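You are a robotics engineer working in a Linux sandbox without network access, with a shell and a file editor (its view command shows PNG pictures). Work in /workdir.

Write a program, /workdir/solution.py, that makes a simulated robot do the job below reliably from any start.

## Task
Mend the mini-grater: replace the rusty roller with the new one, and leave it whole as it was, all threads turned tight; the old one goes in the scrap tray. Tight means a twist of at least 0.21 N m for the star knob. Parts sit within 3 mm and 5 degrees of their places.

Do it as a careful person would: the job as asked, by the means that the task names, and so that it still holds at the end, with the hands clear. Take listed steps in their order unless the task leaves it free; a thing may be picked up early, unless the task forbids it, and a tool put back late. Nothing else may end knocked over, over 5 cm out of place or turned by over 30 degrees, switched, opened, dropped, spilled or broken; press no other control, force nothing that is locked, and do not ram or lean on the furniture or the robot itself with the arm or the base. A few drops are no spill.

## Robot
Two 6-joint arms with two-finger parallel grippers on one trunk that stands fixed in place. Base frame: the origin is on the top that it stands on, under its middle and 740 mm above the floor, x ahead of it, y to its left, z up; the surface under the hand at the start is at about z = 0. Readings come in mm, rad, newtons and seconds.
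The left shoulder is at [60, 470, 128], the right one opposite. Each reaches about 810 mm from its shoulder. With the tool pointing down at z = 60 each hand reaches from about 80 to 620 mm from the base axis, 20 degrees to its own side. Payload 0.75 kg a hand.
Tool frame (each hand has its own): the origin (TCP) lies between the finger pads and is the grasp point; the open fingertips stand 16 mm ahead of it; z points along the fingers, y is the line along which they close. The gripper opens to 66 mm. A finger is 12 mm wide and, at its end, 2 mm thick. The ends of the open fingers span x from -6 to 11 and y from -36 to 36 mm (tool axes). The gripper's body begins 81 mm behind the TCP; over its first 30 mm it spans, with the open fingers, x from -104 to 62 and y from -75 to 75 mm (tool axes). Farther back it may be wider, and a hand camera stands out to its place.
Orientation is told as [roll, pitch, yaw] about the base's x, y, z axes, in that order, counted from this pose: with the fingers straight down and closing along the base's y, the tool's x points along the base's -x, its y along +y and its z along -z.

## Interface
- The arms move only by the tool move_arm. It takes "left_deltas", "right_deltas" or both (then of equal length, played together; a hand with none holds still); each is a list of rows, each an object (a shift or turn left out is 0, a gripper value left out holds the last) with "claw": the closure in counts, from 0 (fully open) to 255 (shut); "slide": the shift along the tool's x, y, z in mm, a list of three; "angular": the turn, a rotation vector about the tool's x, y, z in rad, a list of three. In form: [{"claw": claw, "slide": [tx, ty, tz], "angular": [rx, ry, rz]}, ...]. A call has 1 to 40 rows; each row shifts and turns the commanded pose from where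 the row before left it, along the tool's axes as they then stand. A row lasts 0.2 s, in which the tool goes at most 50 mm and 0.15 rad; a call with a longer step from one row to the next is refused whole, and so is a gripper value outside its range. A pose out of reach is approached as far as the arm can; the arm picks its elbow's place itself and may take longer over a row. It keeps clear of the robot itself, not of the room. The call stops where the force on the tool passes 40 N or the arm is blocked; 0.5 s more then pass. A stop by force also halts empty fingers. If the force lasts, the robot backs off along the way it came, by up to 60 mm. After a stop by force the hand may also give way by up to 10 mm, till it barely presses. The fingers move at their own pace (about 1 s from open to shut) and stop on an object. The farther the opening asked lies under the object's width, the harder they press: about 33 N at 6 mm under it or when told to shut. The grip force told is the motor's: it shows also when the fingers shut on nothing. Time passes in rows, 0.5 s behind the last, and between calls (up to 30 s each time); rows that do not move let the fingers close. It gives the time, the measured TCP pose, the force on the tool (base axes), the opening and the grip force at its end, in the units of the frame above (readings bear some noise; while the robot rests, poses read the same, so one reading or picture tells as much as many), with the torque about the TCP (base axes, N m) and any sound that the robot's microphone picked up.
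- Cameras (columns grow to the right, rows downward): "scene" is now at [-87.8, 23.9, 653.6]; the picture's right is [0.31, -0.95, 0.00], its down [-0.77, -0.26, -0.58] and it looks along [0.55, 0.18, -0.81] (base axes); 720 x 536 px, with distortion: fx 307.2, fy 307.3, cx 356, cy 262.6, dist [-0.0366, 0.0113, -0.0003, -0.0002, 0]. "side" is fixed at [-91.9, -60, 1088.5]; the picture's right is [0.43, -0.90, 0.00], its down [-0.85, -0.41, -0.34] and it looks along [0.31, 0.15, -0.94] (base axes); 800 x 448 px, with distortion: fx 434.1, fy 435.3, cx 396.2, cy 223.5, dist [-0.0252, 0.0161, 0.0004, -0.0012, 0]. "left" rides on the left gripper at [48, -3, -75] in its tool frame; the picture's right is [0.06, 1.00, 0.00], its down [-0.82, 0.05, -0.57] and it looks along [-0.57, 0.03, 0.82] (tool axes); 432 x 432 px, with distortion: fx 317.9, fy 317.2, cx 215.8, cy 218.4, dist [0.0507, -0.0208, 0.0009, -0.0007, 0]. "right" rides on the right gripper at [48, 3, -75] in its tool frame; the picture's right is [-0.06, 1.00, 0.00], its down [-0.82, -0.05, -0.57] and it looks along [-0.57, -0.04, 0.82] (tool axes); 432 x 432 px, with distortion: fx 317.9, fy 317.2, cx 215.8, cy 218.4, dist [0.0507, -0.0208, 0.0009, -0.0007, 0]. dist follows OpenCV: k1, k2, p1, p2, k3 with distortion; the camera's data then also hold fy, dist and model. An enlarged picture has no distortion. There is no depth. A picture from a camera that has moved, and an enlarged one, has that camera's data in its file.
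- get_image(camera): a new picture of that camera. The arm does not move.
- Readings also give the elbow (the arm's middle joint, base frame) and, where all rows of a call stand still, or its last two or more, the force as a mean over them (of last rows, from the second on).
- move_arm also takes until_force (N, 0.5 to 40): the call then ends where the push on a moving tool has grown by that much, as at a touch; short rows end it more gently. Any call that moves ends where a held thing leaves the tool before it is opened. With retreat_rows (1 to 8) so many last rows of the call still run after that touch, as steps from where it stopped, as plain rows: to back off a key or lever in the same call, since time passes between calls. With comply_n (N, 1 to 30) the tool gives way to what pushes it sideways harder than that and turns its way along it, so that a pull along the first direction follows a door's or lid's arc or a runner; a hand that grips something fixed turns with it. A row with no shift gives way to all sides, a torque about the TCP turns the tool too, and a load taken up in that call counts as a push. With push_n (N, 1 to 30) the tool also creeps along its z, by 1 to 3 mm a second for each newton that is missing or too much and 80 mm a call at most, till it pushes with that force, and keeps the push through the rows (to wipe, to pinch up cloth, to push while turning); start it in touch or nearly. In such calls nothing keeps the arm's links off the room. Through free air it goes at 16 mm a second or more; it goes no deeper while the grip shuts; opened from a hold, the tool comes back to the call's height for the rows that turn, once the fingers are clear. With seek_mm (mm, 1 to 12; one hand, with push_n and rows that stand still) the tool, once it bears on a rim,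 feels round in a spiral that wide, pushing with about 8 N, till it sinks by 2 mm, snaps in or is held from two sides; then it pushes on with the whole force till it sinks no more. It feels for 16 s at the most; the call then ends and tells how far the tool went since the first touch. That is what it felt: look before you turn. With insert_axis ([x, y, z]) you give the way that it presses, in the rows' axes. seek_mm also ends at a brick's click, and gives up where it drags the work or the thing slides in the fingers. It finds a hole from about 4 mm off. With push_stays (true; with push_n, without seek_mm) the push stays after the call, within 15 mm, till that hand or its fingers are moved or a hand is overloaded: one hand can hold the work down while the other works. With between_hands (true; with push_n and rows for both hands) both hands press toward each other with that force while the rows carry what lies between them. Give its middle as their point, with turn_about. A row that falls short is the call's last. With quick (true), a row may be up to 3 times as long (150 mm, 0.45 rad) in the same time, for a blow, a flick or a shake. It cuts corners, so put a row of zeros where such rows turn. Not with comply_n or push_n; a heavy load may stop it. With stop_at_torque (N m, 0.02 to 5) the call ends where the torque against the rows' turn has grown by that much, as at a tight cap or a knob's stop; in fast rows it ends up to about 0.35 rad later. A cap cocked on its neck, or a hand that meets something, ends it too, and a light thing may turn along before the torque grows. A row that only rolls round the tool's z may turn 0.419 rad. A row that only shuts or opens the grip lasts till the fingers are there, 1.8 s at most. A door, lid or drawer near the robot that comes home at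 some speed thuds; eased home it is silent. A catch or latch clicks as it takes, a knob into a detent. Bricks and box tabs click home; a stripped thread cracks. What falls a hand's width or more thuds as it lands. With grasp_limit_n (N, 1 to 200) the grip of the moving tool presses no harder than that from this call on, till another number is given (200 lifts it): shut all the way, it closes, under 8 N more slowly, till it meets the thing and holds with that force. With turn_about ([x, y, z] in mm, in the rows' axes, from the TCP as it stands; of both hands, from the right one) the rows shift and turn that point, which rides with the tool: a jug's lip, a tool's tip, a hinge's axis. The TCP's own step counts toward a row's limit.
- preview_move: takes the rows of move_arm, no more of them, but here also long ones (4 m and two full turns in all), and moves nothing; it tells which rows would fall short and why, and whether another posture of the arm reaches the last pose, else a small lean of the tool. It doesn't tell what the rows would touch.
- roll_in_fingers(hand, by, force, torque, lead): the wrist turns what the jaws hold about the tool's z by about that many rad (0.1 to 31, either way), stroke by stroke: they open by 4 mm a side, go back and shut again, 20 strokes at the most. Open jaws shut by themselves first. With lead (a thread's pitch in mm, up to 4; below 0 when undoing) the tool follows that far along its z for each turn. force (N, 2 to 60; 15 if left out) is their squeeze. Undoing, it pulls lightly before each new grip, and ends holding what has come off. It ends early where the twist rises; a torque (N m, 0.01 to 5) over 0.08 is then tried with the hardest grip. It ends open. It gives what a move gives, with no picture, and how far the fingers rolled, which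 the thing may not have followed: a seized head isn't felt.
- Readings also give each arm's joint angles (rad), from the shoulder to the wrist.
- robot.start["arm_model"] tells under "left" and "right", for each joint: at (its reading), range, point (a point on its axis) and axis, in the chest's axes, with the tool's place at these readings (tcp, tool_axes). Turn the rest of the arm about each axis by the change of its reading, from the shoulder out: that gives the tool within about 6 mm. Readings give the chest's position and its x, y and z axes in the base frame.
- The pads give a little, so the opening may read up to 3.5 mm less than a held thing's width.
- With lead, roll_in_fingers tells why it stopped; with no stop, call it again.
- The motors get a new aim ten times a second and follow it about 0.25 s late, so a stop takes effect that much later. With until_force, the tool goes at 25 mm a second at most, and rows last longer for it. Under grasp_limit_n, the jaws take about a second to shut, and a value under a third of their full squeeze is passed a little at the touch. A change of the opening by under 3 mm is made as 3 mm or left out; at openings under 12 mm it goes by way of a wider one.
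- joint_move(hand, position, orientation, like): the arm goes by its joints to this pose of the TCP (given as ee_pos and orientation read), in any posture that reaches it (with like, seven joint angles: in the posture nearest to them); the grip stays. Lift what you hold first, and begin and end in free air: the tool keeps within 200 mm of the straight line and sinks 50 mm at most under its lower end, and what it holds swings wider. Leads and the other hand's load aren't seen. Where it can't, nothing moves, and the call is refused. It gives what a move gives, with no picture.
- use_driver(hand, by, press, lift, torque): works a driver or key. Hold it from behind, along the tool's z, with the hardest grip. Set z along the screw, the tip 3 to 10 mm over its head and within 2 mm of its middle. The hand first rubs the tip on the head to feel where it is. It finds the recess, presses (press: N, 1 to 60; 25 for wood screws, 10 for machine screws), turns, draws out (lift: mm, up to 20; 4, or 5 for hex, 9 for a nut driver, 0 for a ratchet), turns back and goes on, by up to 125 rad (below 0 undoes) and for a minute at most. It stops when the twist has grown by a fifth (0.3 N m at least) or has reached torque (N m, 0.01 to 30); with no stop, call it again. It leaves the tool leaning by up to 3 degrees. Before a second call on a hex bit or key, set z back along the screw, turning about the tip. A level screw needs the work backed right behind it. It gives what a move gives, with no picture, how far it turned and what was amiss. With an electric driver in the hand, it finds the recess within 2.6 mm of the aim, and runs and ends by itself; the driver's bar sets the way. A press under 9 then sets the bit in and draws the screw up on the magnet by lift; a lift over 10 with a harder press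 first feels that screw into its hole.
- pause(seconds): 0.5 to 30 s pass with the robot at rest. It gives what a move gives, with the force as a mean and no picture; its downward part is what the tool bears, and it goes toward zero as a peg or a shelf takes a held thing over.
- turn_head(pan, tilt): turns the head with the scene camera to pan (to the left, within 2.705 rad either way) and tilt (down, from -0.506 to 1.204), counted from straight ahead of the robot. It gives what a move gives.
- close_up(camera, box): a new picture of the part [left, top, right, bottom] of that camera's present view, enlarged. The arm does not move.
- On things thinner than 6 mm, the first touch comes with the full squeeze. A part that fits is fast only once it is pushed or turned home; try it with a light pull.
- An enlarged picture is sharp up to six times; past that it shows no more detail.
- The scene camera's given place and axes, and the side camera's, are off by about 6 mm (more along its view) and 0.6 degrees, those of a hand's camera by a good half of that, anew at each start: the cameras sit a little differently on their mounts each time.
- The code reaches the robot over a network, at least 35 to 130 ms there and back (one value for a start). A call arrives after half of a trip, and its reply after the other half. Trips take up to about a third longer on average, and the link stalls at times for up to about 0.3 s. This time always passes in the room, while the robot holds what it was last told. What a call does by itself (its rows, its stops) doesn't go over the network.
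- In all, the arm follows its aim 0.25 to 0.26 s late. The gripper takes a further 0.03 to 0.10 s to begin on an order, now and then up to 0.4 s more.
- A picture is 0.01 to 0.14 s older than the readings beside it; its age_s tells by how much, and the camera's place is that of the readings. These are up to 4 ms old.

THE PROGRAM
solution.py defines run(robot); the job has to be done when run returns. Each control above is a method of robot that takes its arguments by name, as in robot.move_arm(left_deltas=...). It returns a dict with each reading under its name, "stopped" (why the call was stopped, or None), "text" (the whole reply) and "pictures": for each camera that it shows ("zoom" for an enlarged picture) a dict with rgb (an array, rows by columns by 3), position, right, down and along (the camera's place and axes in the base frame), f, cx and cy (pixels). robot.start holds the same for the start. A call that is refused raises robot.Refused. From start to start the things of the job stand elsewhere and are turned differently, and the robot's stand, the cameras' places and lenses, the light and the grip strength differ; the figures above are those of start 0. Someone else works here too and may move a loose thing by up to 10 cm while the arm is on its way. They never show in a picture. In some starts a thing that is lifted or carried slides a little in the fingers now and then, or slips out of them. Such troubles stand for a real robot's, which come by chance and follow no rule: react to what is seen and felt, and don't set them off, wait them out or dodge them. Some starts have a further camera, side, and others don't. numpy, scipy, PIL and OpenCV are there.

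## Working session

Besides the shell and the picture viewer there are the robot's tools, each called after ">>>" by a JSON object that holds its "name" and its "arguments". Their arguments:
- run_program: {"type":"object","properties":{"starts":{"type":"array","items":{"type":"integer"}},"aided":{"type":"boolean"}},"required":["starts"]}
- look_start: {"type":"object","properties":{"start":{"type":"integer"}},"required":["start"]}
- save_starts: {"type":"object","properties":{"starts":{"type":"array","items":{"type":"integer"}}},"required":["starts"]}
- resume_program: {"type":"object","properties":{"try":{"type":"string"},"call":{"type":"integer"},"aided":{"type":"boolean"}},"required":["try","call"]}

Start 0 reads:
time_s: 0.0
left_ee_pos: [260.1, 129.5, 317.0]
left_orientation: [0.01, 0.005, 0.0]
left_wrist_force: [-0.3, 0.3, 0.0]
left_moment: [-0.03, -0.01, -0.03]
left_width: 66.0
left_gripper_force: 0.1
left_joint angles: [1.04, 0.195, 0.0, 1.014, 0.0, 1.944, 1.038]
left_elbow: [119.1, 369.1, 411.0]
right_ee_pos: [271.1, -104.8, 316.3]
right_orientation: [-0.011, 0.005, 0.002]
right_wrist_force: [0.3, 0.6, -0.3]
right_moment: [-0.02, 0.02, 0.0]
right_width: 66.0
right_gripper_force: 0.1
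right_joint angles: [1.047, 0.316, 0.0, 0.838, 0.0, 2.0, 1.045]
right_elbow: [134.9, -339.8, 395.3]
chest position: [0.1, -0.1, 128.0]
chest axes: [[1.0, 0.0, 0.0], [0.0, 1.0, 0.0], [0.0, 0.0, 1.0]]
head pan, tilt: [0.319, 0.949]
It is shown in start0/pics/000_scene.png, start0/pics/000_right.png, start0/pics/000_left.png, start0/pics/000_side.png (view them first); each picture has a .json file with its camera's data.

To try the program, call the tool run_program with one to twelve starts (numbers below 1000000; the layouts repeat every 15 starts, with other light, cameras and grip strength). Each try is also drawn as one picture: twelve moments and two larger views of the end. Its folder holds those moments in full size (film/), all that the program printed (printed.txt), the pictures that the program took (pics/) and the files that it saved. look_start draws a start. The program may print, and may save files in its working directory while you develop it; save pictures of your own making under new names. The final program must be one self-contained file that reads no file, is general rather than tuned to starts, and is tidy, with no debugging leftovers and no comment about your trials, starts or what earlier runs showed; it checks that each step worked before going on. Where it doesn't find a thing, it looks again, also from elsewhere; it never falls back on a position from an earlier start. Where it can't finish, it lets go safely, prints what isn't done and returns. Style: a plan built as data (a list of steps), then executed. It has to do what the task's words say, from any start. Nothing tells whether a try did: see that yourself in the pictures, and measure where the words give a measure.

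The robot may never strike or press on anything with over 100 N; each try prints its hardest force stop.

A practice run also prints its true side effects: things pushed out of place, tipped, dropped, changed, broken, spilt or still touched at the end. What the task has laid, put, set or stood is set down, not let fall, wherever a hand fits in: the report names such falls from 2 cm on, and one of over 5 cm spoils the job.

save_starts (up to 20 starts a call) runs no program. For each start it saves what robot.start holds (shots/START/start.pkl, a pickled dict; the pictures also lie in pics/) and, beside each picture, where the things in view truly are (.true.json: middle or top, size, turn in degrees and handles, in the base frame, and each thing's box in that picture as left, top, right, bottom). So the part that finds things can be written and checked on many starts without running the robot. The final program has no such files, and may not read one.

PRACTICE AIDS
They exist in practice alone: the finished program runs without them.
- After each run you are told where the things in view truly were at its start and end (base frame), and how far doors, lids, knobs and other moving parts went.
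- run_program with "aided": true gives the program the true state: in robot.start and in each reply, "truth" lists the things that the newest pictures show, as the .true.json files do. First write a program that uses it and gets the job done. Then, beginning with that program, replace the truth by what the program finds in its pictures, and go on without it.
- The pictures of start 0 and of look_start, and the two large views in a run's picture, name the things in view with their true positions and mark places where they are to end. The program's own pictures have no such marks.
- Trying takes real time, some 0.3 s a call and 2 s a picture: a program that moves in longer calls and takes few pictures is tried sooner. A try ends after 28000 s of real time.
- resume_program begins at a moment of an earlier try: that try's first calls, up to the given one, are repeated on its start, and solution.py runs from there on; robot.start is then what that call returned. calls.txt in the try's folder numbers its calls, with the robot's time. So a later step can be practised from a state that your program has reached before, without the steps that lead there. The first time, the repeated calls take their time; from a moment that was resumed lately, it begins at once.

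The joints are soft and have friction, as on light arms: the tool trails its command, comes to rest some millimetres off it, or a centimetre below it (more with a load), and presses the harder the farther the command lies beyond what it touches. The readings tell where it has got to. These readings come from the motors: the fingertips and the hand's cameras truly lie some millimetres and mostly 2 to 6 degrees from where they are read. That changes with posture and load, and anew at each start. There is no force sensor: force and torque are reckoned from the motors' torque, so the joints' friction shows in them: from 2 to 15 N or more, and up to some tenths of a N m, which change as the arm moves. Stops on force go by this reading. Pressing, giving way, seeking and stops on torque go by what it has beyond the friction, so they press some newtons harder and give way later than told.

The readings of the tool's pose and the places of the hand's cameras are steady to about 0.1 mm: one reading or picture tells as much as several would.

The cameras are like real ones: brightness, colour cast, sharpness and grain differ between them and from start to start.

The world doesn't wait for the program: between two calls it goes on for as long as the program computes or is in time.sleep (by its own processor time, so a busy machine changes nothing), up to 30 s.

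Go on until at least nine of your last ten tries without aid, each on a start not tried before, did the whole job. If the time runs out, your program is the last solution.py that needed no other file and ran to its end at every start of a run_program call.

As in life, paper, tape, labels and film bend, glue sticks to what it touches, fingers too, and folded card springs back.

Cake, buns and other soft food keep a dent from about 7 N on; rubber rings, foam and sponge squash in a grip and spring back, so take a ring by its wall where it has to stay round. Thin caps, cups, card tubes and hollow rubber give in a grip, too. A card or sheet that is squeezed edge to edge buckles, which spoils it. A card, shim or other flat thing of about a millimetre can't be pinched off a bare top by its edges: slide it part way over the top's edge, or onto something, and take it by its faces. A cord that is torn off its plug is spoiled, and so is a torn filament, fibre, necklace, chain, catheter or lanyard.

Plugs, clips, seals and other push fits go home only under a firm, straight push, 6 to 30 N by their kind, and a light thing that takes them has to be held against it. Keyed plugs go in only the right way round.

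```bash
cd /workdir; ls -laR . | head -50; for f in start0/pics/*.json; do echo $f; cat $f; echo; done; nproc; python3 -V; free -g
```

```text
.:
total 16
drwxr-xr-x  4 agent agent 4096 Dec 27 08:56 .
drwxr-xr-x 22 root  root  4096 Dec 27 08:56 ..
drwxr-xr-x  2 agent agent 4096 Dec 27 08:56 pics
drwxr-xr-x  3 agent agent 4096 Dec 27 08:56 start0

./pics:
total 8
drwxr-xr-x 2 agent agent 4096 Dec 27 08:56 .
drwxr-xr-x 4 agent agent 4096 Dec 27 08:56 ..

./start0:
total 12
drwxr-xr-x 3 agent agent 4096 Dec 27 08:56 .
drwxr-xr-x 4 agent agent 4096 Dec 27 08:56 ..
drwxr-xr-x 2 agent agent 4096 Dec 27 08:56 pics

./start0/pics:
total 1660
drwxr-xr-x 2 agent agent   4096 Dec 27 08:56 .
drwxr-xr-x 3 agent agent   4096 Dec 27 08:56 ..
-rw-r--r-- 1 agent agent    273 Jan  1  1970 000_left.json
-rw-r--r-- 1 agent agent 254072 Jan  1  1970 000_left.png
-rw-r--r-- 1 agent agent    276 Jan  1  1970 000_right.json
-rw-r--r-- 1 agent agent 230631 Jan  1  1970 000_right.png
-rw-r--r-- 1 agent agent    274 Jan  1  1970 000_scene.json
-rw-r--r-- 1 agent agent 630396 Jan  1  1970 000_scene.png
-rw-r--r-- 1 agent agent    275 Jan  1  1970 000_side.json
-rw-r--r-- 1 agent agent 549421 Jan  1  1970 000_side.png
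start0/pics/000_left.json
{"position": [211.7, 125.9, 391.6], "right": [-0.0601, 0.9981, 0.0097], "down": [0.8204, 0.0437, 0.5702], "along": [0.5688, 0.0423, -0.8214], "f": 317.9, "cx": 215.8, "cy": 218.4, "fy": 317.2, "dist": [0.0507, -0.0208, 0.0009, -0.0007, 0], "model": "radial", "age_s": 0.11}
start0/pics/000_right.json
{"position": [223.8, -101.6, 391.9], "right": [0.0587, 0.9982, -0.0127], "down": [0.8202, -0.041, 0.5706], "along": [0.5691, -0.0438, -0.8211], "f": 317.9, "cx": 215.8, "cy": 218.4, "fy": 317.2, "dist": [0.0507, -0.0208, 0.0009, -0.0007, 0], "model": "radial", "age_s": 0.138}
start0/pics/000_scene.json
{"position": [-87.8, 23.9, 653.6], "right": [0.3145, -0.9493, 0.0], "down": [-0.7723, -0.2559, -0.5814], "along": [0.5519, 0.1829, -0.8136], "f": 307.2, "cx": 356.0, "cy": 262.6, "fy": 307.3, "dist": [-0.0366, 0.0113, -0.0003, -0.0002, 0], "model": "radial", "age_s": 0.111}
start0/pics/000_side.json
{"position": [-91.9, -60.0, 1088.5], "right": [0.4323, -0.9018, 0.0], "down": [-0.8474, -0.4062, -0.3418], "along": [0.3082, 0.1477, -0.9398], "f": 434.1, "cx": 396.2, "cy": 223.5, "fy": 435.3, "dist": [-0.0252, 0.0161, 0.0004, -0.0012, 0], "model": "radial", "age_s": 0.112}
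2
Python 3.13.15
               total        used        free      shared  buff/cache   available
Mem:               3           0           3           0           0           3
Swap:              0           0           0
```

View /workdir/start0/pics/000_scene.png

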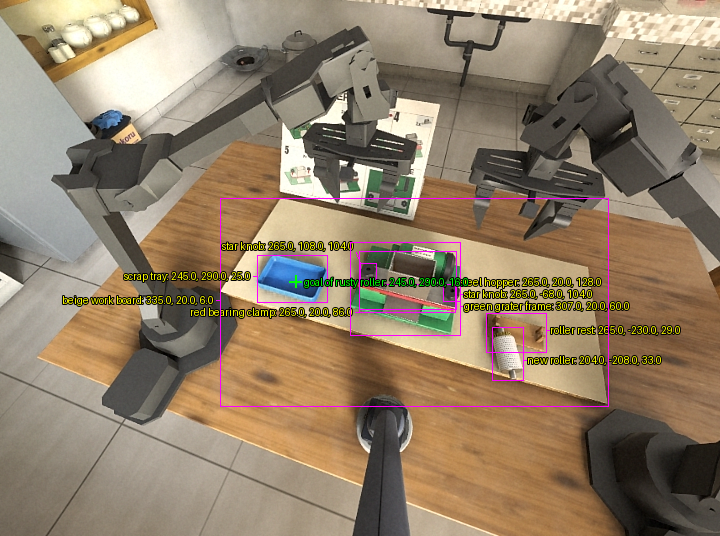

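View /workdir/start0/pics/000_right.png

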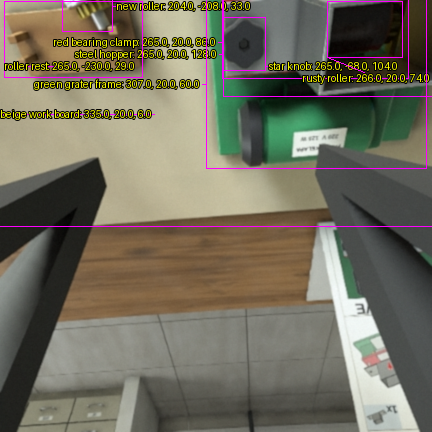

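View /workdir/start0/pics/000_left.png

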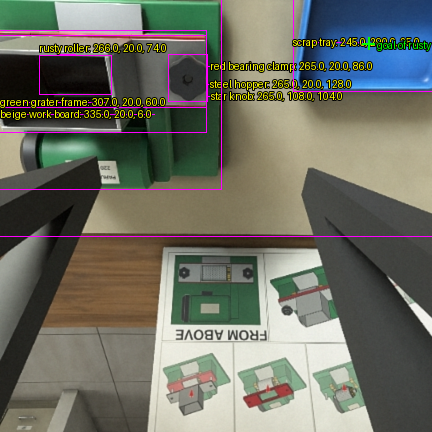

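View /workdir/start0/pics/000_side.png

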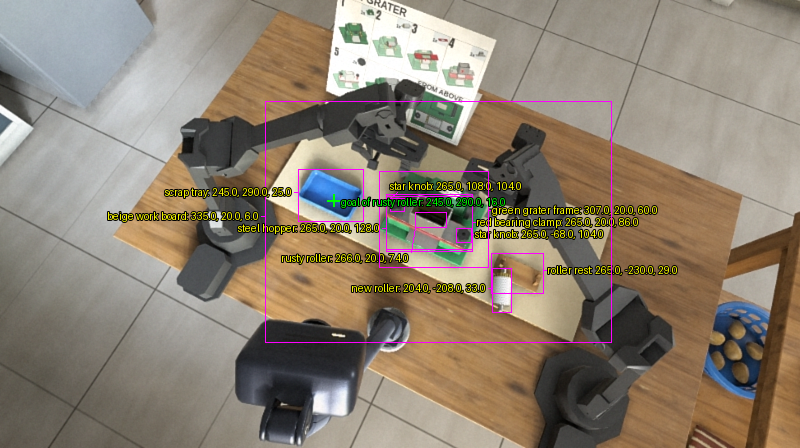

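>>> {"name": "save_starts", "arguments": {"starts": [0,1,2,3,4,5,6,7,8,9,10,11,12,13,14]}}

```text
shots/0: start.pkl, pics/000_scene.true.json, pics/000_right.true.json, pics/000_left.true.json, pics/000_side.true.json
shots/1: start.pkl, pics/000_scene.true.json, pics/000_right.true.json, pics/000_left.true.json, pics/000_side.true.json
shots/2: start.pkl, pics/000_scene.true.json, pics/000_right.true.json, pics/000_left.true.json, pics/000_side.true.json
shots/3: start.pkl, pics/000_scene.true.json, pics/000_right.true.json, pics/000_left.true.json, pics/000_side.true.json
shots/4: start.pkl, pics/000_scene.true.json, pics/000_right.true.json, pics/000_left.true.json, pics/000_side.true.json
shots/5: start.pkl, pics/000_scene.true.json, pics/000_right.true.json, pics/000_left.true.json, pics/000_side.true.json
shots/6: start.pkl, pics/000_scene.true.json, pics/000_right.true.json, pics/000_left.true.json, pics/000_side.true.json
shots/7: start.pkl, pics/000_scene.true.json, pics/000_right.true.json, pics/000_left.true.json, pics/000_side.true.json
shots/8: start.pkl, pics/000_scene.true.json, pics/000_right.true.json, pics/000_left.true.json, pics/000_side.true.json
shots/9: start.pkl, pics/000_scene.true.json, pics/000_right.true.json, pics/000_left.true.json, pics/000_side.true.json
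shots/10: start.pkl, pics/000_scene.true.json, pics/000_right.true.json, pics/000_left.true.json, pics/000_side.true.json
shots/11: start.pkl, pics/000_scene.true.json, pics/000_right.true.json, pics/000_left.true.json, pics/000_side.true.json
shots/12: start.pkl, pics/000_scene.true.json, pics/000_right.true.json, pics/000_left.true.json, pics/000_side.true.json
shots/13: start.pkl, pics/000_scene.true.json, pics/000_right.true.json, pics/000_left.true.json, pics/000_side.true.json
shots/14: start.pkl, pics/000_scene.true.json, pics/000_right.true.json, pics/000_left.true.json, pics/000_side.true.json
```

```bash
cd /workdir; ls shots/0 shots/0/pics; cat shots/0/pics/000_scene.true.json; echo; cat shots/0/pics/000_left.true.json; python3 -c "
import pickle
d=pickle.load(open('shots/0/start.pkl','rb'))
for k,v in d.items():
    if k=='pictures':
        for c,p in v.items(): print(c,{a:(b.shape if a=='rgb' else b) for a,b in p.items()})
    else: print(k,repr(v))
"; pip list 2>/dev/null
```

```text
shots/0:
pics
start.pkl

shots/0/pics:
000_left.json
000_left.png
000_left.true.json
000_right.json
000_right.png
000_right.true.json
000_scene.json
000_scene.png
000_scene.true.json
000_side.json
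000_side.png
000_side.true.json
{"time_s": 0.0, "things": [{"name": "new roller", "centre": [204.0, -208.0, 33.0], "size": [106.0, 41.0, 41.0], "yaw": -163.0, "tilt": 9, "foot_top_z": [8.0, 58.0], "box": [492, 327, 523, 380]}, {"name": "red bearing clamp", "centre": [265.0, 20.0, 86.0], "size": [204.0, 56.0, 10.0], "yaw": -90.0, "tilt": 0, "foot_top_z": [81.0, 91.0], "box": [359, 273, 455, 312]}, {"name": "steel hopper", "centre": [265.0, 20.0, 128.0], "size": [204.0, 52.0, 75.0], "yaw": -90.0, "tilt": 0, "foot_top_z": [90.0, 165.0], "box": [359, 251, 456, 309]}, {"name": "star knob", "centre": [265.0, 108.0, 104.0], "size": [33.0, 33.0, 21.0], "yaw": -90.0, "tilt": 0, "foot_top_z": [93.0, 114.0], "box": [360, 263, 376, 279]}, {"name": "star knob", "centre": [265.0, -68.0, 104.0], "size": [33.0, 33.0, 21.0], "yaw": -90.0, "tilt": 0, "foot_top_z": [93.0, 114.0], "box": [443, 284, 460, 301]}, {"name": "rusty roller", "centre": [266.0, 20.0, 74.0], "size": [106.0, 41.0, 41.0], "yaw": -90.0, "tilt": 6, "foot_top_z": [51.0, 97.0]}, {"name": "scrap tray", "top": [245.0, 290.0, 16.0], "size": [144.0, 84.0], "yaw": -90.0}, {"name": "green grater frame", "centre": [307.0, 20.0, 60.0], "size": [230.0, 185.0, 96.0], "yaw": -90.0, "tilt": 0, "foot_top_z": [12.0, 108.0], "box": [350, 242, 460, 335]}, {"name": "roller rest", "centre": [265.0, -230.0, 29.0], "size": [120.0, 56.0, 34.0], "yaw": -90.0, "tilt": 0, "foot_top_z": [12.0, 46.0], "box": [486, 313, 546, 352]}, {"name": "beige work board", "centre": [335.0, 20.0, 6.0], "size": [860.0, 340.0, 12.0], "yaw": -90.0, "tilt": 0, "foot_top_z": [0.0, 12.0], "box": [220, 198, 608, 406]}, {"name": "scrap tray", "centre": [245.0, 290.0, 25.0], "size": [150.0, 90.0, 25.0], "yaw": -90.0, "tilt": 0, "foot_top_z": [12.0, 37.0], "box": [257, 255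, 327, 302]}]}
{"time_s": 0.0, "things": [{"name": "new roller", "centre": [204.0, -208.0, 33.0], "size": [106.0, 41.0, 41.0], "yaw": -163.0, "tilt": 9, "foot_top_z": [8.0, 58.0]}, {"name": "red bearing clamp", "centre": [265.0, 20.0, 86.0], "size": [204.0, 56.0, 10.0], "yaw": -90.0, "tilt": 0, "foot_top_z": [81.0, 91.0], "box": [-7, 30, 206, 107]}, {"name": "steel hopper", "centre": [265.0, 20.0, 128.0], "size": [204.0, 52.0, 75.0], "yaw": -90.0, "tilt": 0, "foot_top_z": [90.0, 165.0], "box": [-7, 35, 206, 132]}, {"name": "star knob", "centre": [265.0, 108.0, 104.0], "size": [33.0, 33.0, 21.0], "yaw": -90.0, "tilt": 0, "foot_top_z": [93.0, 114.0], "box": [168, 54, 207, 101]}, {"name": "star knob", "centre": [265.0, -68.0, 104.0], "size": [33.0, 33.0, 21.0], "yaw": -90.0, "tilt": 0, "foot_top_z": [93.0, 114.0]}, {"name": "rusty roller", "centre": [266.0, 20.0, 74.0], "size": [106.0, 41.0, 41.0], "yaw": -90.0, "tilt": 6, "foot_top_z": [51.0, 97.0], "box": [39, 55, 111, 94]}, {"name": "scrap tray", "top": [245.0, 290.0, 16.0], "size": [144.0, 84.0], "yaw": -90.0}, {"name": "green grater frame", "centre": [307.0, 20.0, 60.0], "size": [230.0, 185.0, 96.0], "yaw": -90.0, "tilt": 0, "foot_top_z": [12.0, 108.0], "box": [-7, -3, 221, 189]}, {"name": "roller rest", "centre": [265.0, -230.0, 29.0], "size": [120.0, 56.0, 34.0], "yaw": -90.0, "tilt": 0, "foot_top_z": [12.0, 46.0]}, {"name": "beige work board", "centre": [335.0, 20.0, 6.0], "size": [860.0, 340.0, 12.0], "yaw": -90.0, "tilt": 0, "foot_top_z": [0.0, 12.0], "box": [-7, -3, 438, 236]}, {"name": "scrap tray", "centre": [245.0, 290.0, 25.0], "size": [150.0, 90.0, 25.0], "yaw": -90.0, "tilt": 0, "foot_top_z": [12.0, 37.0], "box": [293, -3, 438, 91]}]}stopped None
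text 'time_s: 0.0\nleft_ee_pos: [260.1, 129.5, 317.0]\nleft_orientation: [0.01, 0.005, 0.0]\nleft_wrist_force: [-0.3, 0.3, 0.0]\nleft_moment: [-0.03, -0.01, -0.03]\nleft_width: 66.0\nleft_gripper_force: 0.1\nleft_joint angles: [1.04, 0.195, 0.0, 1.014, 0.0, 1.944, 1.038]\nleft_elbow: [119.1, 369.1, 411.0]\nright_ee_pos: [271.1, -104.8, 316.3]\nright_orientation: [-0.011, 0.005, 0.002]\nright_wrist_force: [0.3, 0.6, -0.3]\nright_moment: [-0.02, 0.02, 0.0]\nright_width: 66.0\nright_gripper_force: 0.1\nright_joint angles: [1.047, 0.316, 0.0, 0.838, 0.0, 2.0, 1.045]\nright_elbow: [134.9, -339.8, 395.3]\nchest position: [0.1, -0.1, 128.0]\nchest axes: [[1.0, 0.0, 0.0], [0.0, 1.0, 0.0], [0.0, 0.0, 1.0]]\nhead pan, tilt: [0.319, 0.949]'
time_s 0.0
left_ee_pos [260.1, 129.5, 317.0]
left_orientation [0.01, 0.005, 0.0]
left_wrist_force [-0.3, 0.3, 0.0]
left_moment [-0.03, -0.01, -0.03]
left_width 66.0
left_gripper_force 0.1
left_joint angles [1.04, 0.195, 0.0, 1.014, 0.0, 1.944, 1.038]
left_elbow [119.1, 369.1, 411.0]
right_ee_pos [271.1, -104.8, 316.3]
right_orientation [-0.011, 0.005, 0.002]
right_wrist_force [0.3, 0.6, -0.3]
right_moment [-0.02, 0.02, 0.0]
right_width 66.0
right_gripper_force 0.1
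right_joint angles [1.047, 0.316, 0.0, 0.838, 0.0, 2.0, 1.045]
right_elbow [134.9, -339.8, 395.3]
chest position [0.1, -0.1, 128.0]
chest axes [[1.0, 0.0, 0.0], [0.0, 1.0, 0.0], [0.0, 0.0, 1.0]]
head pan, tilt [0.319, 0.949]
scene {'position': array([-87.8,  23.9, 653.6]), 'right': array([ 0.3145, -0.9493,  0.    ]), 'down': array([-0.7723, -0.2559, -0.5814]), 'along': array([ 0.5519,  0.1829, -0.8136]), 'f': 307.2, 'cx': 356.0, 'cy': 262.6, 'fy': 307.3, 'dist': array([-0.0366,  0.0113, -0.0003, -0.0002,  0.    ]), 'model': 'radial', 'age_s': 0.111, 'rgb': (536, 720, 3)}
right {'position': array([ 223.8, -101.6,  391.9]), 'right': array([ 0.0587,  0.9982, -0.0127]), 'down': array([ 0.8202, -0.041 ,  0.5706]), 'along': array([ 0.5691, -0.0438, -0.8211]), 'f': 317.9, 'cx': 215.8, 'cy': 218.4, 'fy': 317.2, 'dist': array([ 0.0507, -0.0208,  0.0009, -0.0007,  0.    ]), 'model': 'radial', 'age_s': 0.138, 'rgb': (432, 432, 3)}
left {'position': array([211.7, 125.9, 391.6]), 'right': array([-0.0601,  0.9981,  0.0097]), 'down': array([0.8204, 0.0437, 0.5702]), 'along': array([ 0.5688,  0.0423, -0.8214]), 'f': 317.9, 'cx': 215.8, 'cy': 218.4, 'fy': 317.2, 'dist': array([ 0.0507, -0.0208,  0.0009, -0.0007,  0.    ]), 'model': 'radial', 'age_s': 0.11, 'rgb': (432, 432, 3)}
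side {'position': array([ -91.9,  -60. , 1088.5]), 'right': array([ 0.4323, -0.9018,  0.    ]), 'down': array([-0.8474, -0.4062, -0.3418]), 'along': array([ 0.3082,  0.1477, -0.9398]), 'f': 434.1, 'cx': 396.2, 'cy': 223.5, 'fy': 435.3, 'dist': array([-0.0252,  0.0161,  0.0004, -0.0012,  0.    ]), 'model': 'radial', 'age_s': 0.112, 'rgb': (448, 800, 3)}
arm_model {'left': {'at': [1.03969, 0.19565, 0.0, 1.01386, 0.0007, 1.94465, 1.03934], 'range': [[-3.05433, 3.05433], [-1.81514, 1.22173], [0.0, 0.0], [0.03491, 3.10669], [-3.05433, 3.05433], [-1.8326, 2.19911], [-3.05433, 3.05433]], 'point': [[60.0, 470.0, -48.0], [60.0, 470.0, 0.0], [60.0, 470.0, 0.0], [119.1, 369.3, 282.7], [213.9, 208.0, 353.4], [261.3, 127.4, 388.7], [260.6, 128.5, 284.0]], 'axis': [[0.0, 0.0, -1.0], [0.8622, 0.5065, 0.0], [0.0, 0.0, 0.0], [0.8622, 0.5065, 0.0], [-0.4738, 0.8066, -0.3534], [0.8623, 0.5063, -0.0006], [0.0069, -0.0106, 0.9999]], 'slides': [False, False, False, False, False, False, False], 'tcp': [260.0, 129.5, 189.0], 'tool_axes': [[-1.0, -0.0002, 0.0061], [-0.0002, 0.9999, 0.0106], [-0.0061, 0.0106, -0.9999]]}, 'right': {'at': [1.04685, 0.31643, 0.0, 0.83706, 0.00017, 2.00067, 1.04528], 'range': [[-3.05433, 3.05433], [-1.81514, 1.22173], [0.0, 0.0], [0.03491, 3.10669], [-3.05433, 3.05433], [-1.8326, 2.19911], [-3.05433, 3.05433]], 'point': [[60.0, -470.0, -48.0], [60.0, -470.0, 0.0], [60.0, -470.0, 0.0], [135.0, -340.1, 266.6], [226.5, -181.8, 347.6], [272.2, -102.7, 388.2], [271.5, -103.8, 283.4]], 'axis': [[0.0, 0.0, 1.0], [-0.8659, 0.5002, 0.0], [0.0, 0.0, 0.0], [-0.8659, 0.5002, 0.0], [0.4573, 0.7916, 0.4052], [-0.8659, 0.5002, 0.0002], [-0.0066, -0.0109, -0.9999]], 'slides': [False, False, False, False, False, False, False], 'tcp': [271.0, -104.8, 188.4], 'tool_axes': [[-1.0, -0.0009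, 0.0058], [-0.001, 0.9999, -0.0109], [-0.0058, -0.0109, -0.9999]]}}
```

```bash
cd /workdir; python3 -c "
import json,pickle
for s in range(15):
    t=json.load(open(f'shots/{s}/pics/000_scene.true.json'))
    d=pickle.load(open(f'shots/{s}/start.pkl','rb'))
    print('---',s, d['left_ee_pos'], d['right_ee_pos'], d['head pan, tilt'], d['chest position'], d['pictures']['scene']['position'], d['pictures']['scene']['f'],d['pictures']['left']['f'], d['pictures']['scene']['rgb'].shape, list(d['pictures']))
    for th in t['things']:
        print('   ',th['name'],th.get('centre',th.get('top')),th['size'],th['yaw'],th.get('tilt'))
"; python3 -c "
import numpy,scipy,cv2,PIL;print(numpy.__version__,scipy.__version__,cv2.__version__,PIL.__version__)
try:
    import matplotlib; print('mpl')
except Exception as e: print(e)
"; which gcc cc g++
```

```text
--- 0 [260.1, 129.5, 317.0] [271.1, -104.8, 316.3] [0.319, 0.949] [0.1, -0.1, 128.0] [-87.8  23.9 653.6] 307.2 317.9 (536, 720, 3) ['scene', 'right', 'left', 'side']
    new roller [204.0, -208.0, 33.0] [106.0, 41.0, 41.0] -163.0 9
    red bearing clamp [265.0, 20.0, 86.0] [204.0, 56.0, 10.0] -90.0 0
    steel hopper [265.0, 20.0, 128.0] [204.0, 52.0, 75.0] -90.0 0
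    star knob [265.0, 108.0, 104.0] [33.0, 33.0, 21.0] -90.0 0
    star knob [265.0, -68.0, 104.0] [33.0, 33.0, 21.0] -90.0 0
    rusty roller [266.0, 20.0, 74.0] [106.0, 41.0, 41.0] -90.0 6
    scrap tray [245.0, 290.0, 16.0] [144.0, 84.0] -90.0 None
    green grater frame [307.0, 20.0, 60.0] [230.0, 185.0, 96.0] -90.0 0
    roller rest [265.0, -230.0, 29.0] [120.0, 56.0, 34.0] -90.0 0
    beige work board [335.0, 20.0, 6.0] [860.0, 340.0, 12.0] -90.0 0
    scrap tray [245.0, 290.0, 25.0] [150.0, 90.0, 25.0] -90.0 0
--- 1 [356.5, 368.3, 318.2] [300.2, -470.1, 326.1] [0.44, 1.134] [-0.0, 0.1, 128.1] [-102.9   26.9  640.7] 300.4 317.9 (536, 720, 3) ['scene', 'right', 'left', 'side']
    new roller [180.0, -172.0, 33.0] [106.0, 41.0, 41.0] 163.0 0
    red bearing clamp [265.0, 120.0, 86.0] [204.0, 56.0, 10.0] -90.0 0
    steel hopper [265.0, 120.0, 128.0] [204.0, 52.0, 75.0] -90.0 0
    star knob [265.0, 208.0, 104.0] [33.0, 33.0, 21.0] -90.0 0
    star knob [265.0, 32.0, 104.0] [33.0, 33.0, 21.0] -90.0 0
    rusty roller [266.0, 120.0, 74.0] [106.0, 41.0, 41.0] -90.0 6
    scrap tray [245.0, 390.0, 16.0] [144.0, 84.0] -90.0 None
    scrap tray [245.0, 390.0, 25.0] [150.0, 90.0, 25.0] -90.0 0
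    grater leaflet [629.0, 409.0, 133.0] [420.0, 193.0, 265.0] -88.0 0
    green grater frame [307.0, 120.0, 60.0] [230.0, 185.0, 96.0] -90.0 0
    beige work board [335.0, 120.0, 6.0] [860.0, 340.0, 12.0] -90.0 0
--- 2 [307.4, 437.5, 358.7] [300.2, -469.9, 326.5] [0.585, 0.935] [0.1, -0.1, 127.9] [-95.8  42.5 654.6] 305.7 317.9 (536, 720, 3) ['scene', 'right', 'left', 'side']
    new roller [205.0, -70.0, 33.0] [106.0, 41.0, 41.0] 126.0 0
    red bearing clamp [265.0, 120.0, 86.0] [204.0, 56.0, 10.0] -90.0 0
    steel hopper [265.0, 120.0, 128.0] [204.0, 52.0, 75.0] -90.0 0
    star knob [265.0, 208.0, 104.0] [33.0, 33.0, 21.0] -90.0 0
    star knob [265.0, 32.0, 104.0] [33.0, 33.0, 21.0] -90.0 0
    rusty roller [266.0, 120.0, 74.0] [106.0, 41.0, 41.0] -90.0 6
    scrap tray [245.0, 390.0, 16.0] [144.0, 84.0] -90.0 None
    scrap tray [245.0, 390.0, 25.0] [150.0, 90.0, 25.0] -90.0 0
    grater leaflet [621.0, 351.0, 133.0] [420.0, 193.0, 265.0] -90.0 0
    green grater frame [307.0, 120.0, 60.0] [230.0, 185.0, 96.0] -90.0 0
--- 3 [277.7, 85.2, 316.9] [265.9, -116.3, 317.0] [-0.01, 1.021] [0.1, -0.0, 128.1] [-88.5  -0.7 648.4] 389.6 317.9 (536, 720, 3) ['scene', 'right', 'left', 'side']
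    new roller [220.0, -265.0, 33.0] [106.0, 41.0, 41.0] 86.0 9
    red bearing clamp [265.0, -30.0, 86.0] [204.0, 56.0, 10.0] -90.0 0
    steel hopper [265.0, -30.0, 128.0] [204.0, 52.0, 75.0] -90.0 0
    star knob [265.0, 58.0, 104.0] [33.0, 33.0, 21.0] -90.0 0
    star knob [265.0, -118.0, 104.0] [33.0, 33.0, 21.0] -90.0 0
    rusty roller [266.0, -30.0, 74.0] [106.0, 41.0, 41.0] -90.0 6
    scrap tray [245.0, 240.0, 16.0] [144.0, 84.0] -90.0 None
    green grater frame [307.0, -30.0, 60.0] [230.0, 185.0, 96.0] -90.0 0
    beige work board [335.0, -30.0, 6.0] [860.0, 340.0, 12.0] -90.0 0
    scrap tray [245.0, 240.0, 25.0] [150.0, 90.0, 25.0] -90.0 0
    roller rest [265.0, -280.0, 29.0] [120.0, 56.0, 34.0] -90.0 0
    grater leaflet [635.0, 210.0, 133.0] [420.0, 193.0, 265.0] -90.0 0
--- 4 [300.2, 469.7, 325.6] [273.5, -225.5, 318.8] [-0.066, 0.862] [-0.2, 0.1, 128.1] [-78.8  -5.4 660.6] 370.6 317.9 (536, 720, 3) ['scene', 'right', 'left', 'side']
    new roller [222.0, -342.0, 36.0] [106.0, 41.0, 41.0] 38.0 7
    red bearing clamp [265.0, -80.0, 86.0] [204.0, 56.0, 10.0] -90.0 0
    steel hopper [265.0, -80.0, 128.0] [204.0, 52.0, 75.0] -90.0 0
    star knob [265.0, 8.0, 104.0] [33.0, 33.0, 21.0] -90.0 0
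    star knob [265.0, -168.0, 104.0] [33.0, 33.0, 21.0] -90.0 0
    rusty roller [266.0, -80.0, 74.0] [106.0, 41.0, 41.0] -90.0 6
    scrap tray [245.0, 190.0, 16.0] [144.0, 84.0] -90.0 None
    green grater frame [307.0, -80.0, 60.0] [230.0, 185.0, 96.0] -90.0 0
    roller rest [265.0, -330.0, 29.0] [120.0, 56.0, 34.0] -90.0 0
    beige work board [335.0, -80.0, 6.0] [860.0, 340.0, 12.0] -90.0 0
    scrap tray [245.0, 190.0, 25.0] [150.0, 90.0, 25.0] -90.0 0
--- 5 [300.2, 469.8, 326.2] [286.1, -208.6, 317.2] [-0.223, 1.084] [0.2, -0.1, 128.0] [-94.7 -14.8 644. ] 315.0 317.9 (536, 720, 3) ['scene', 'right', 'left', 'side']
    new roller [215.0, -326.0, 36.0] [106.0, 41.0, 41.0] 31.0 6
    red bearing clamp [265.0, -80.0, 86.0] [204.0, 56.0, 10.0] -90.0 0
    steel hopper [265.0, -80.0, 128.0] [204.0, 52.0, 75.0] -90.0 0
    star knob [265.0, 8.0, 104.0] [33.0, 33.0, 21.0] -90.0 0
    star knob [265.0, -168.0, 104.0] [33.0, 33.0, 21.0] -90.0 0
    rusty roller [266.0, -80.0, 74.0] [106.0, 41.0, 41.0] -90.0 6
    scrap tray [245.0, 190.0, 16.0] [144.0, 84.0] -90.0 None
    green grater frame [307.0, -80.0, 60.0] [230.0, 185.0, 96.0] -90.0 0
    roller rest [265.0, -330.0, 29.0] [120.0, 56.0, 34.0] -90.0 0
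    beige work board [335.0, -80.0, 6.0] [860.0, 340.0, 12.0] -90.0 0
    scrap tray [245.0, 190.0, 25.0] [150.0, 90.0, 25.0] -90.0 0
--- 6 [300.3, 469.8, 326.0] [308.2, -176.2, 316.8] [0.15, 0.927] [-0.1, 0.0, 128.0] [-83.3  11.6 655.4] 344.9 317.9 (536, 720, 3) ['scene', 'right', 'left', 'side']
    new roller [172.0, -231.0, 33.0] [106.0, 41.0, 41.0] 26.0 0
    red bearing clamp [265.0, -30.0, 86.0] [204.0, 56.0, 10.0] -90.0 0
    steel hopper [265.0, -30.0, 128.0] [204.0, 52.0, 75.0] -90.0 0
    star knob [265.0, 58.0, 104.0] [33.0, 33.0, 21.0] -90.0 0
    star knob [265.0, -118.0, 104.0] [33.0, 33.0, 21.0] -90.0 0
    rusty roller [266.0, -30.0, 74.0] [106.0, 41.0, 41.0] -90.0 6
    scrap tray [245.0, 240.0, 16.0] [144.0, 84.0] -90.0 None
    green grater frame [307.0, -30.0, 60.0] [230.0, 185.0, 96.0] -90.0 0
    roller rest [265.0, -280.0, 29.0] [120.0, 56.0, 34.0] -90.0 0
    beige work board [335.0, -30.0, 6.0] [860.0, 340.0, 12.0] -90.0 0
    scrap tray [245.0, 240.0, 25.0] [150.0, 90.0, 25.0] -90.0 0
--- 7 [265.4, 118.2, 316.8] [303.8, -181.6, 317.5] [0.14, 1.14] [0.0, 0.1, 128.0] [-97.8   8.7 640.4] 310.6 317.9 (536, 720, 3) ['scene', 'right', 'left', 'side']
    new roller [168.0, -213.0, 33.0] [106.0, 41.0, 41.0] -97.0 0
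    red bearing clamp [265.0, -30.0, 86.0] [204.0, 56.0, 10.0] -90.0 0
    steel hopper [265.0, -30.0, 128.0] [204.0, 52.0, 75.0] -90.0 0
    star knob [265.0, 58.0, 104.0] [33.0, 33.0, 21.0] -90.0 0
    star knob [265.0, -118.0, 104.0] [33.0, 33.0, 21.0] -90.0 0
    rusty roller [266.0, -30.0, 74.0] [106.0, 41.0, 41.0] -90.0 6
    scrap tray [245.0, 240.0, 16.0] [144.0, 84.0] -90.0 None
    green grater frame [307.0, -30.0, 60.0] [230.0, 185.0, 96.0] -90.0 0
    roller rest [265.0, -280.0, 29.0] [120.0, 56.0, 34.0] -90.0 0
    scrap tray [245.0, 240.0, 25.0] [150.0, 90.0, 25.0] -90.0 0
    beige work board [335.0, -30.0, 6.0] [860.0, 340.0, 12.0] -90.0 0
    grater leaflet [626.0, 186.0, 133.0] [420.0, 193.0, 265.0] -91.0 0
--- 8 [301.9, 290.6, 318.3] [300.1, -469.9, 326.0] [0.227, 0.946] [0.0, 0.0, 128.1] [-85.6  17.1 653.9] 376.0 317.9 (536, 720, 3) ['scene', 'right', 'left', 'side']
    new roller [203.0, -105.0, 33.0] [106.0, 41.0, 41.0] -133.0 0
    red bearing clamp [265.0, 120.0, 86.0] [204.0, 56.0, 10.0] -90.0 0
    steel hopper [265.0, 120.0, 128.0] [204.0, 52.0, 75.0] -90.0 0
    star knob [265.0, 208.0, 104.0] [33.0, 33.0, 21.0] -90.0 0
    star knob [265.0, 32.0, 104.0] [33.0, 33.0, 21.0] -90.0 0
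    rusty roller [266.0, 120.0, 74.0] [106.0, 41.0, 41.0] -90.0 6
    scrap tray [245.0, 390.0, 16.0] [144.0, 84.0] -90.0 None
    scrap tray [245.0, 390.0, 25.0] [150.0, 90.0, 25.0] -90.0 0
    green grater frame [307.0, 120.0, 60.0] [230.0, 185.0, 96.0] -90.0 0
    beige work board [335.0, 120.0, 6.0] [860.0, 340.0, 12.0] -90.0 0
    grater leaflet [623.0, 343.0, 133.0] [420.0, 193.0, 265.0] -90.0 0
--- 9 [303.0, 183.3, 317.9] [279.1, -80.7, 316.5] [0.11, 1.063] [0.0, 0.1, 128.0] [-92.    7.5 645.3] 292.7 317.9 (536, 720, 3) ['scene', 'right', 'left', 'side']
    new roller [189.0, -208.0, 33.0] [106.0, 41.0, 41.0] -170.0 0
    red bearing clamp [265.0, 20.0, 86.0] [204.0, 56.0, 10.0] -90.0 0
    steel hopper [265.0, 20.0, 128.0] [204.0, 52.0, 75.0] -90.0 0
    star knob [265.0, 108.0, 104.0] [33.0, 33.0, 21.0] -90.0 0
    star knob [265.0, -68.0, 104.0] [33.0, 33.0, 21.0] -90.0 0
    rusty roller [266.0, 20.0, 74.0] [106.0, 41.0, 41.0] -90.0 6
    scrap tray [245.0, 290.0, 16.0] [144.0, 84.0] -90.0 None
    green grater frame [307.0, 20.0, 60.0] [230.0, 185.0, 96.0] -90.0 0
    scrap tray [245.0, 290.0, 25.0] [150.0, 90.0, 25.0] -90.0 0
    beige work board [335.0, 20.0, 6.0] [860.0, 340.0, 12.0] -90.0 0
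    roller rest [265.0, -230.0, 29.0] [120.0, 56.0, 34.0] -90.0 0
    grater leaflet [635.0, 276.0, 133.0] [420.0, 193.0, 265.0] -90.0 0
--- 10 [342.1, 381.0, 318.8] [300.5, -470.2, 326.5] [0.429, 1.11] [0.0, -0.1, 128.1] [-100.8   27.1  642.3] 297.4 317.9 (536, 720, 3) ['scene', 'right', 'left', 'side']
    new roller [194.0, -127.0, 33.0] [106.0, 41.0, 41.0] 12.0 0
    red bearing clamp [265.0, 120.0, 86.0] [204.0, 56.0, 10.0] -90.0 0
    steel hopper [265.0, 120.0, 128.0] [204.0, 52.0, 75.0] -90.0 0
    star knob [265.0, 208.0, 104.0] [33.0, 33.0, 21.0] -90.0 0
    star knob [265.0, 32.0, 104.0] [33.0, 33.0, 21.0] -90.0 0
    rusty roller [266.0, 120.0, 74.0] [106.0, 41.0, 41.0] -90.0 6
    scrap tray [245.0, 390.0, 16.0] [144.0, 84.0] -90.0 None
    scrap tray [245.0, 390.0, 25.0] [150.0, 90.0, 25.0] -90.0 0
    grater leaflet [631.0, 367.0, 133.0] [420.0, 193.0, 265.0] -92.0 0
    green grater frame [307.0, 120.0, 60.0] [230.0, 185.0, 96.0] -90.0 0
    beige work board [335.0, 120.0, 6.0] [860.0, 340.0, 12.0] -90.0 0
--- 11 [275.5, 91.4, 316.6] [263.2, -122.5, 317.3] [-0.031, 1.042] [0.0, 0.0, 128.0] [-90.1  -2.2 646.9] 326.2 317.9 (536, 720, 3) ['scene', 'right', 'left', 'side']
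    new roller [172.0, -247.0, 33.0] [106.0, 41.0, 41.0] -98.0 0
    red bearing clamp [265.0, -30.0, 86.0] [204.0, 56.0, 10.0] -90.0 0
    steel hopper [265.0, -30.0, 128.0] [204.0, 52.0, 75.0] -90.0 0
    star knob [265.0, 58.0, 104.0] [33.0, 33.0, 21.0] -90.0 0
    star knob [265.0, -118.0, 104.0] [33.0, 33.0, 21.0] -90.0 0
    rusty roller [266.0, -30.0, 74.0] [106.0, 41.0, 41.0] -90.0 6
    scrap tray [245.0, 240.0, 16.0] [144.0, 84.0] -90.0 None
    green grater frame [307.0, -30.0, 60.0] [230.0, 185.0, 96.0] -90.0 0
    beige work board [335.0, -30.0, 6.0] [860.0, 340.0, 12.0] -90.0 0
    scrap tray [245.0, 240.0, 25.0] [150.0, 90.0, 25.0] -90.0 0
    roller rest [265.0, -280.0, 29.0] [120.0, 56.0, 34.0] -90.0 0
    grater leaflet [627.0, 241.0, 133.0] [420.0, 193.0, 265.0] -91.0 0
--- 12 [277.5, 87.5, 316.6] [264.4, -120.8, 316.8] [-0.267, 0.939] [-0.0, 0.0, 128.0] [-86.  -20.2 654.4] 291.9 317.9 (536, 720, 3) ['scene', 'right', 'left', 'side']
    new roller [203.0, -259.0, 33.0] [106.0, 41.0, 41.0] 80.0 0
    red bearing clamp [265.0, -30.0, 86.0] [204.0, 56.0, 10.0] -90.0 0
    steel hopper [265.0, -30.0, 128.0] [204.0, 52.0, 75.0] -90.0 0
    star knob [265.0, 58.0, 104.0] [33.0, 33.0, 21.0] -90.0 0
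    star knob [265.0, -118.0, 104.0] [33.0, 33.0, 21.0] -90.0 0
    rusty roller [266.0, -30.0, 74.0] [106.0, 41.0, 41.0] -90.0 6
    scrap tray [245.0, 240.0, 16.0] [144.0, 84.0] -90.0 None
    green grater frame [307.0, -30.0, 60.0] [230.0, 185.0, 96.0] -90.0 0
    beige work board [335.0, -30.0, 6.0] [860.0, 340.0, 12.0] -90.0 0
    roller rest [265.0, -280.0, 29.0] [120.0, 56.0, 34.0] -90.0 0
    scrap tray [245.0, 240.0, 25.0] [150.0, 90.0, 25.0] -90.0 0
    grater leaflet [623.0, 207.0, 133.0] [420.0, 193.0, 265.0] -88.0 0
--- 13 [269.6, 108.4, 316.8] [278.5, -82.7, 316.5] [0.002, 1.007] [0.2, -0.1, 128.0] [-87.6   0.  649.3] 370.8 317.9 (536, 720, 3) ['scene', 'right', 'left', 'side']
    new roller [269.0, -329.0, 33.0] [106.0, 41.0, 41.0] 160.0 0
    red bearing clamp [265.0, 20.0, 86.0] [204.0, 56.0, 10.0] -90.0 0
    steel hopper [265.0, 20.0, 128.0] [204.0, 52.0, 75.0] -90.0 0
    star knob [265.0, 108.0, 104.0] [33.0, 33.0, 21.0] -90.0 0
    star knob [265.0, -68.0, 104.0] [33.0, 33.0, 21.0] -90.0 0
    rusty roller [266.0, 20.0, 74.0] [106.0, 41.0, 41.0] -90.0 6
    scrap tray [245.0, 290.0, 16.0] [144.0, 84.0] -90.0 None
    green grater frame [307.0, 20.0, 60.0] [230.0, 185.0, 96.0] -90.0 0
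    beige work board [335.0, 20.0, 6.0] [860.0, 340.0, 12.0] -90.0 0
    roller rest [265.0, -230.0, 29.0] [120.0, 56.0, 34.0] -90.0 0
    scrap tray [245.0, 290.0, 25.0] [150.0, 90.0, 25.0] -90.0 0
    grater leaflet [628.0, 244.0, 133.0] [420.0, 193.0, 265.0] -88.0 0
--- 14 [282.2, 68.3, 317.1] [266.3, -114.4, 317.0] [-0.024, 1.044] [-0.1, 0.1, 127.9] [-90.2  -1.7 646.8] 299.3 317.9 (536, 720, 3) ['scene', 'right', 'left', 'side']
    new roller [200.0, -244.0, 33.0] [106.0, 41.0, 41.0] 166.0 9
    red bearing clamp [265.0, -30.0, 86.0] [204.0, 56.0, 10.0] -90.0 0
    steel hopper [265.0, -30.0, 128.0] [204.0, 52.0, 75.0] -90.0 0
    star knob [265.0, 58.0, 104.0] [33.0, 33.0, 21.0] -90.0 0
    star knob [265.0, -118.0, 104.0] [33.0, 33.0, 21.0] -90.0 0
    rusty roller [266.0, -30.0, 74.0] [106.0, 41.0, 41.0] -90.0 6
    scrap tray [245.0, 240.0, 16.0] [144.0, 84.0] -90.0 None
    green grater frame [307.0, -30.0, 60.0] [230.0, 185.0, 96.0] -90.0 0
    beige work board [335.0, -30.0, 6.0] [860.0, 340.0, 12.0] -90.0 0
    roller rest [265.0, -280.0, 29.0] [120.0, 56.0, 34.0] -90.0 0
    scrap tray [245.0, 240.0, 25.0] [150.0, 90.0, 25.0] -90.0 0
    grater leaflet [630.0, 191.0, 133.0] [420.0, 193.0, 265.0] -90.0 0
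2.3.5 1.16.1 4.12.0 12.3.0
No module named 'matplotlib'which: no gcc in (/usr/local/sbin:/usr/local/bin:/usr/sbin:/usr/bin:/sbin:/bin)
which: no cc in (/usr/local/sbin:/usr/local/bin:/usr/sbin:/usr/bin:/sbin:/bin)
which: no g++ in (/usr/local/sbin:/usr/local/bin:/usr/sbin:/usr/bin:/sbin:/bin)
```

```bash
cd /workdir; python3 -c "
import pickle,numpy as np
from PIL import Image
ims=[]
for s in range(15):
    d=pickle.load(open(f'shots/{s}/start.pkl','rb'))
    im=Image.fromarray(d['pictures']['scene']['rgb']); print(im.size)
    ims.append(im.resize((640,476)))
for k in range(3):
    W=Image.new('RGB',(1920,952))
    for i,im in enumerate(ims[k*6:k*6+6]): W.paste(im,((i%3)*640,(i//3)*476))
    W.save(f'pics/scenes{k}.png')
"
```

```text
(720, 536)
(720, 536)
(720, 536)
(720, 536)
(720, 536)
(720, 536)
(720, 536)
(720, 536)
(720, 536)
(720, 536)
(720, 536)
(720, 536)
(720, 536)
(720, 536)
(720, 536)
```

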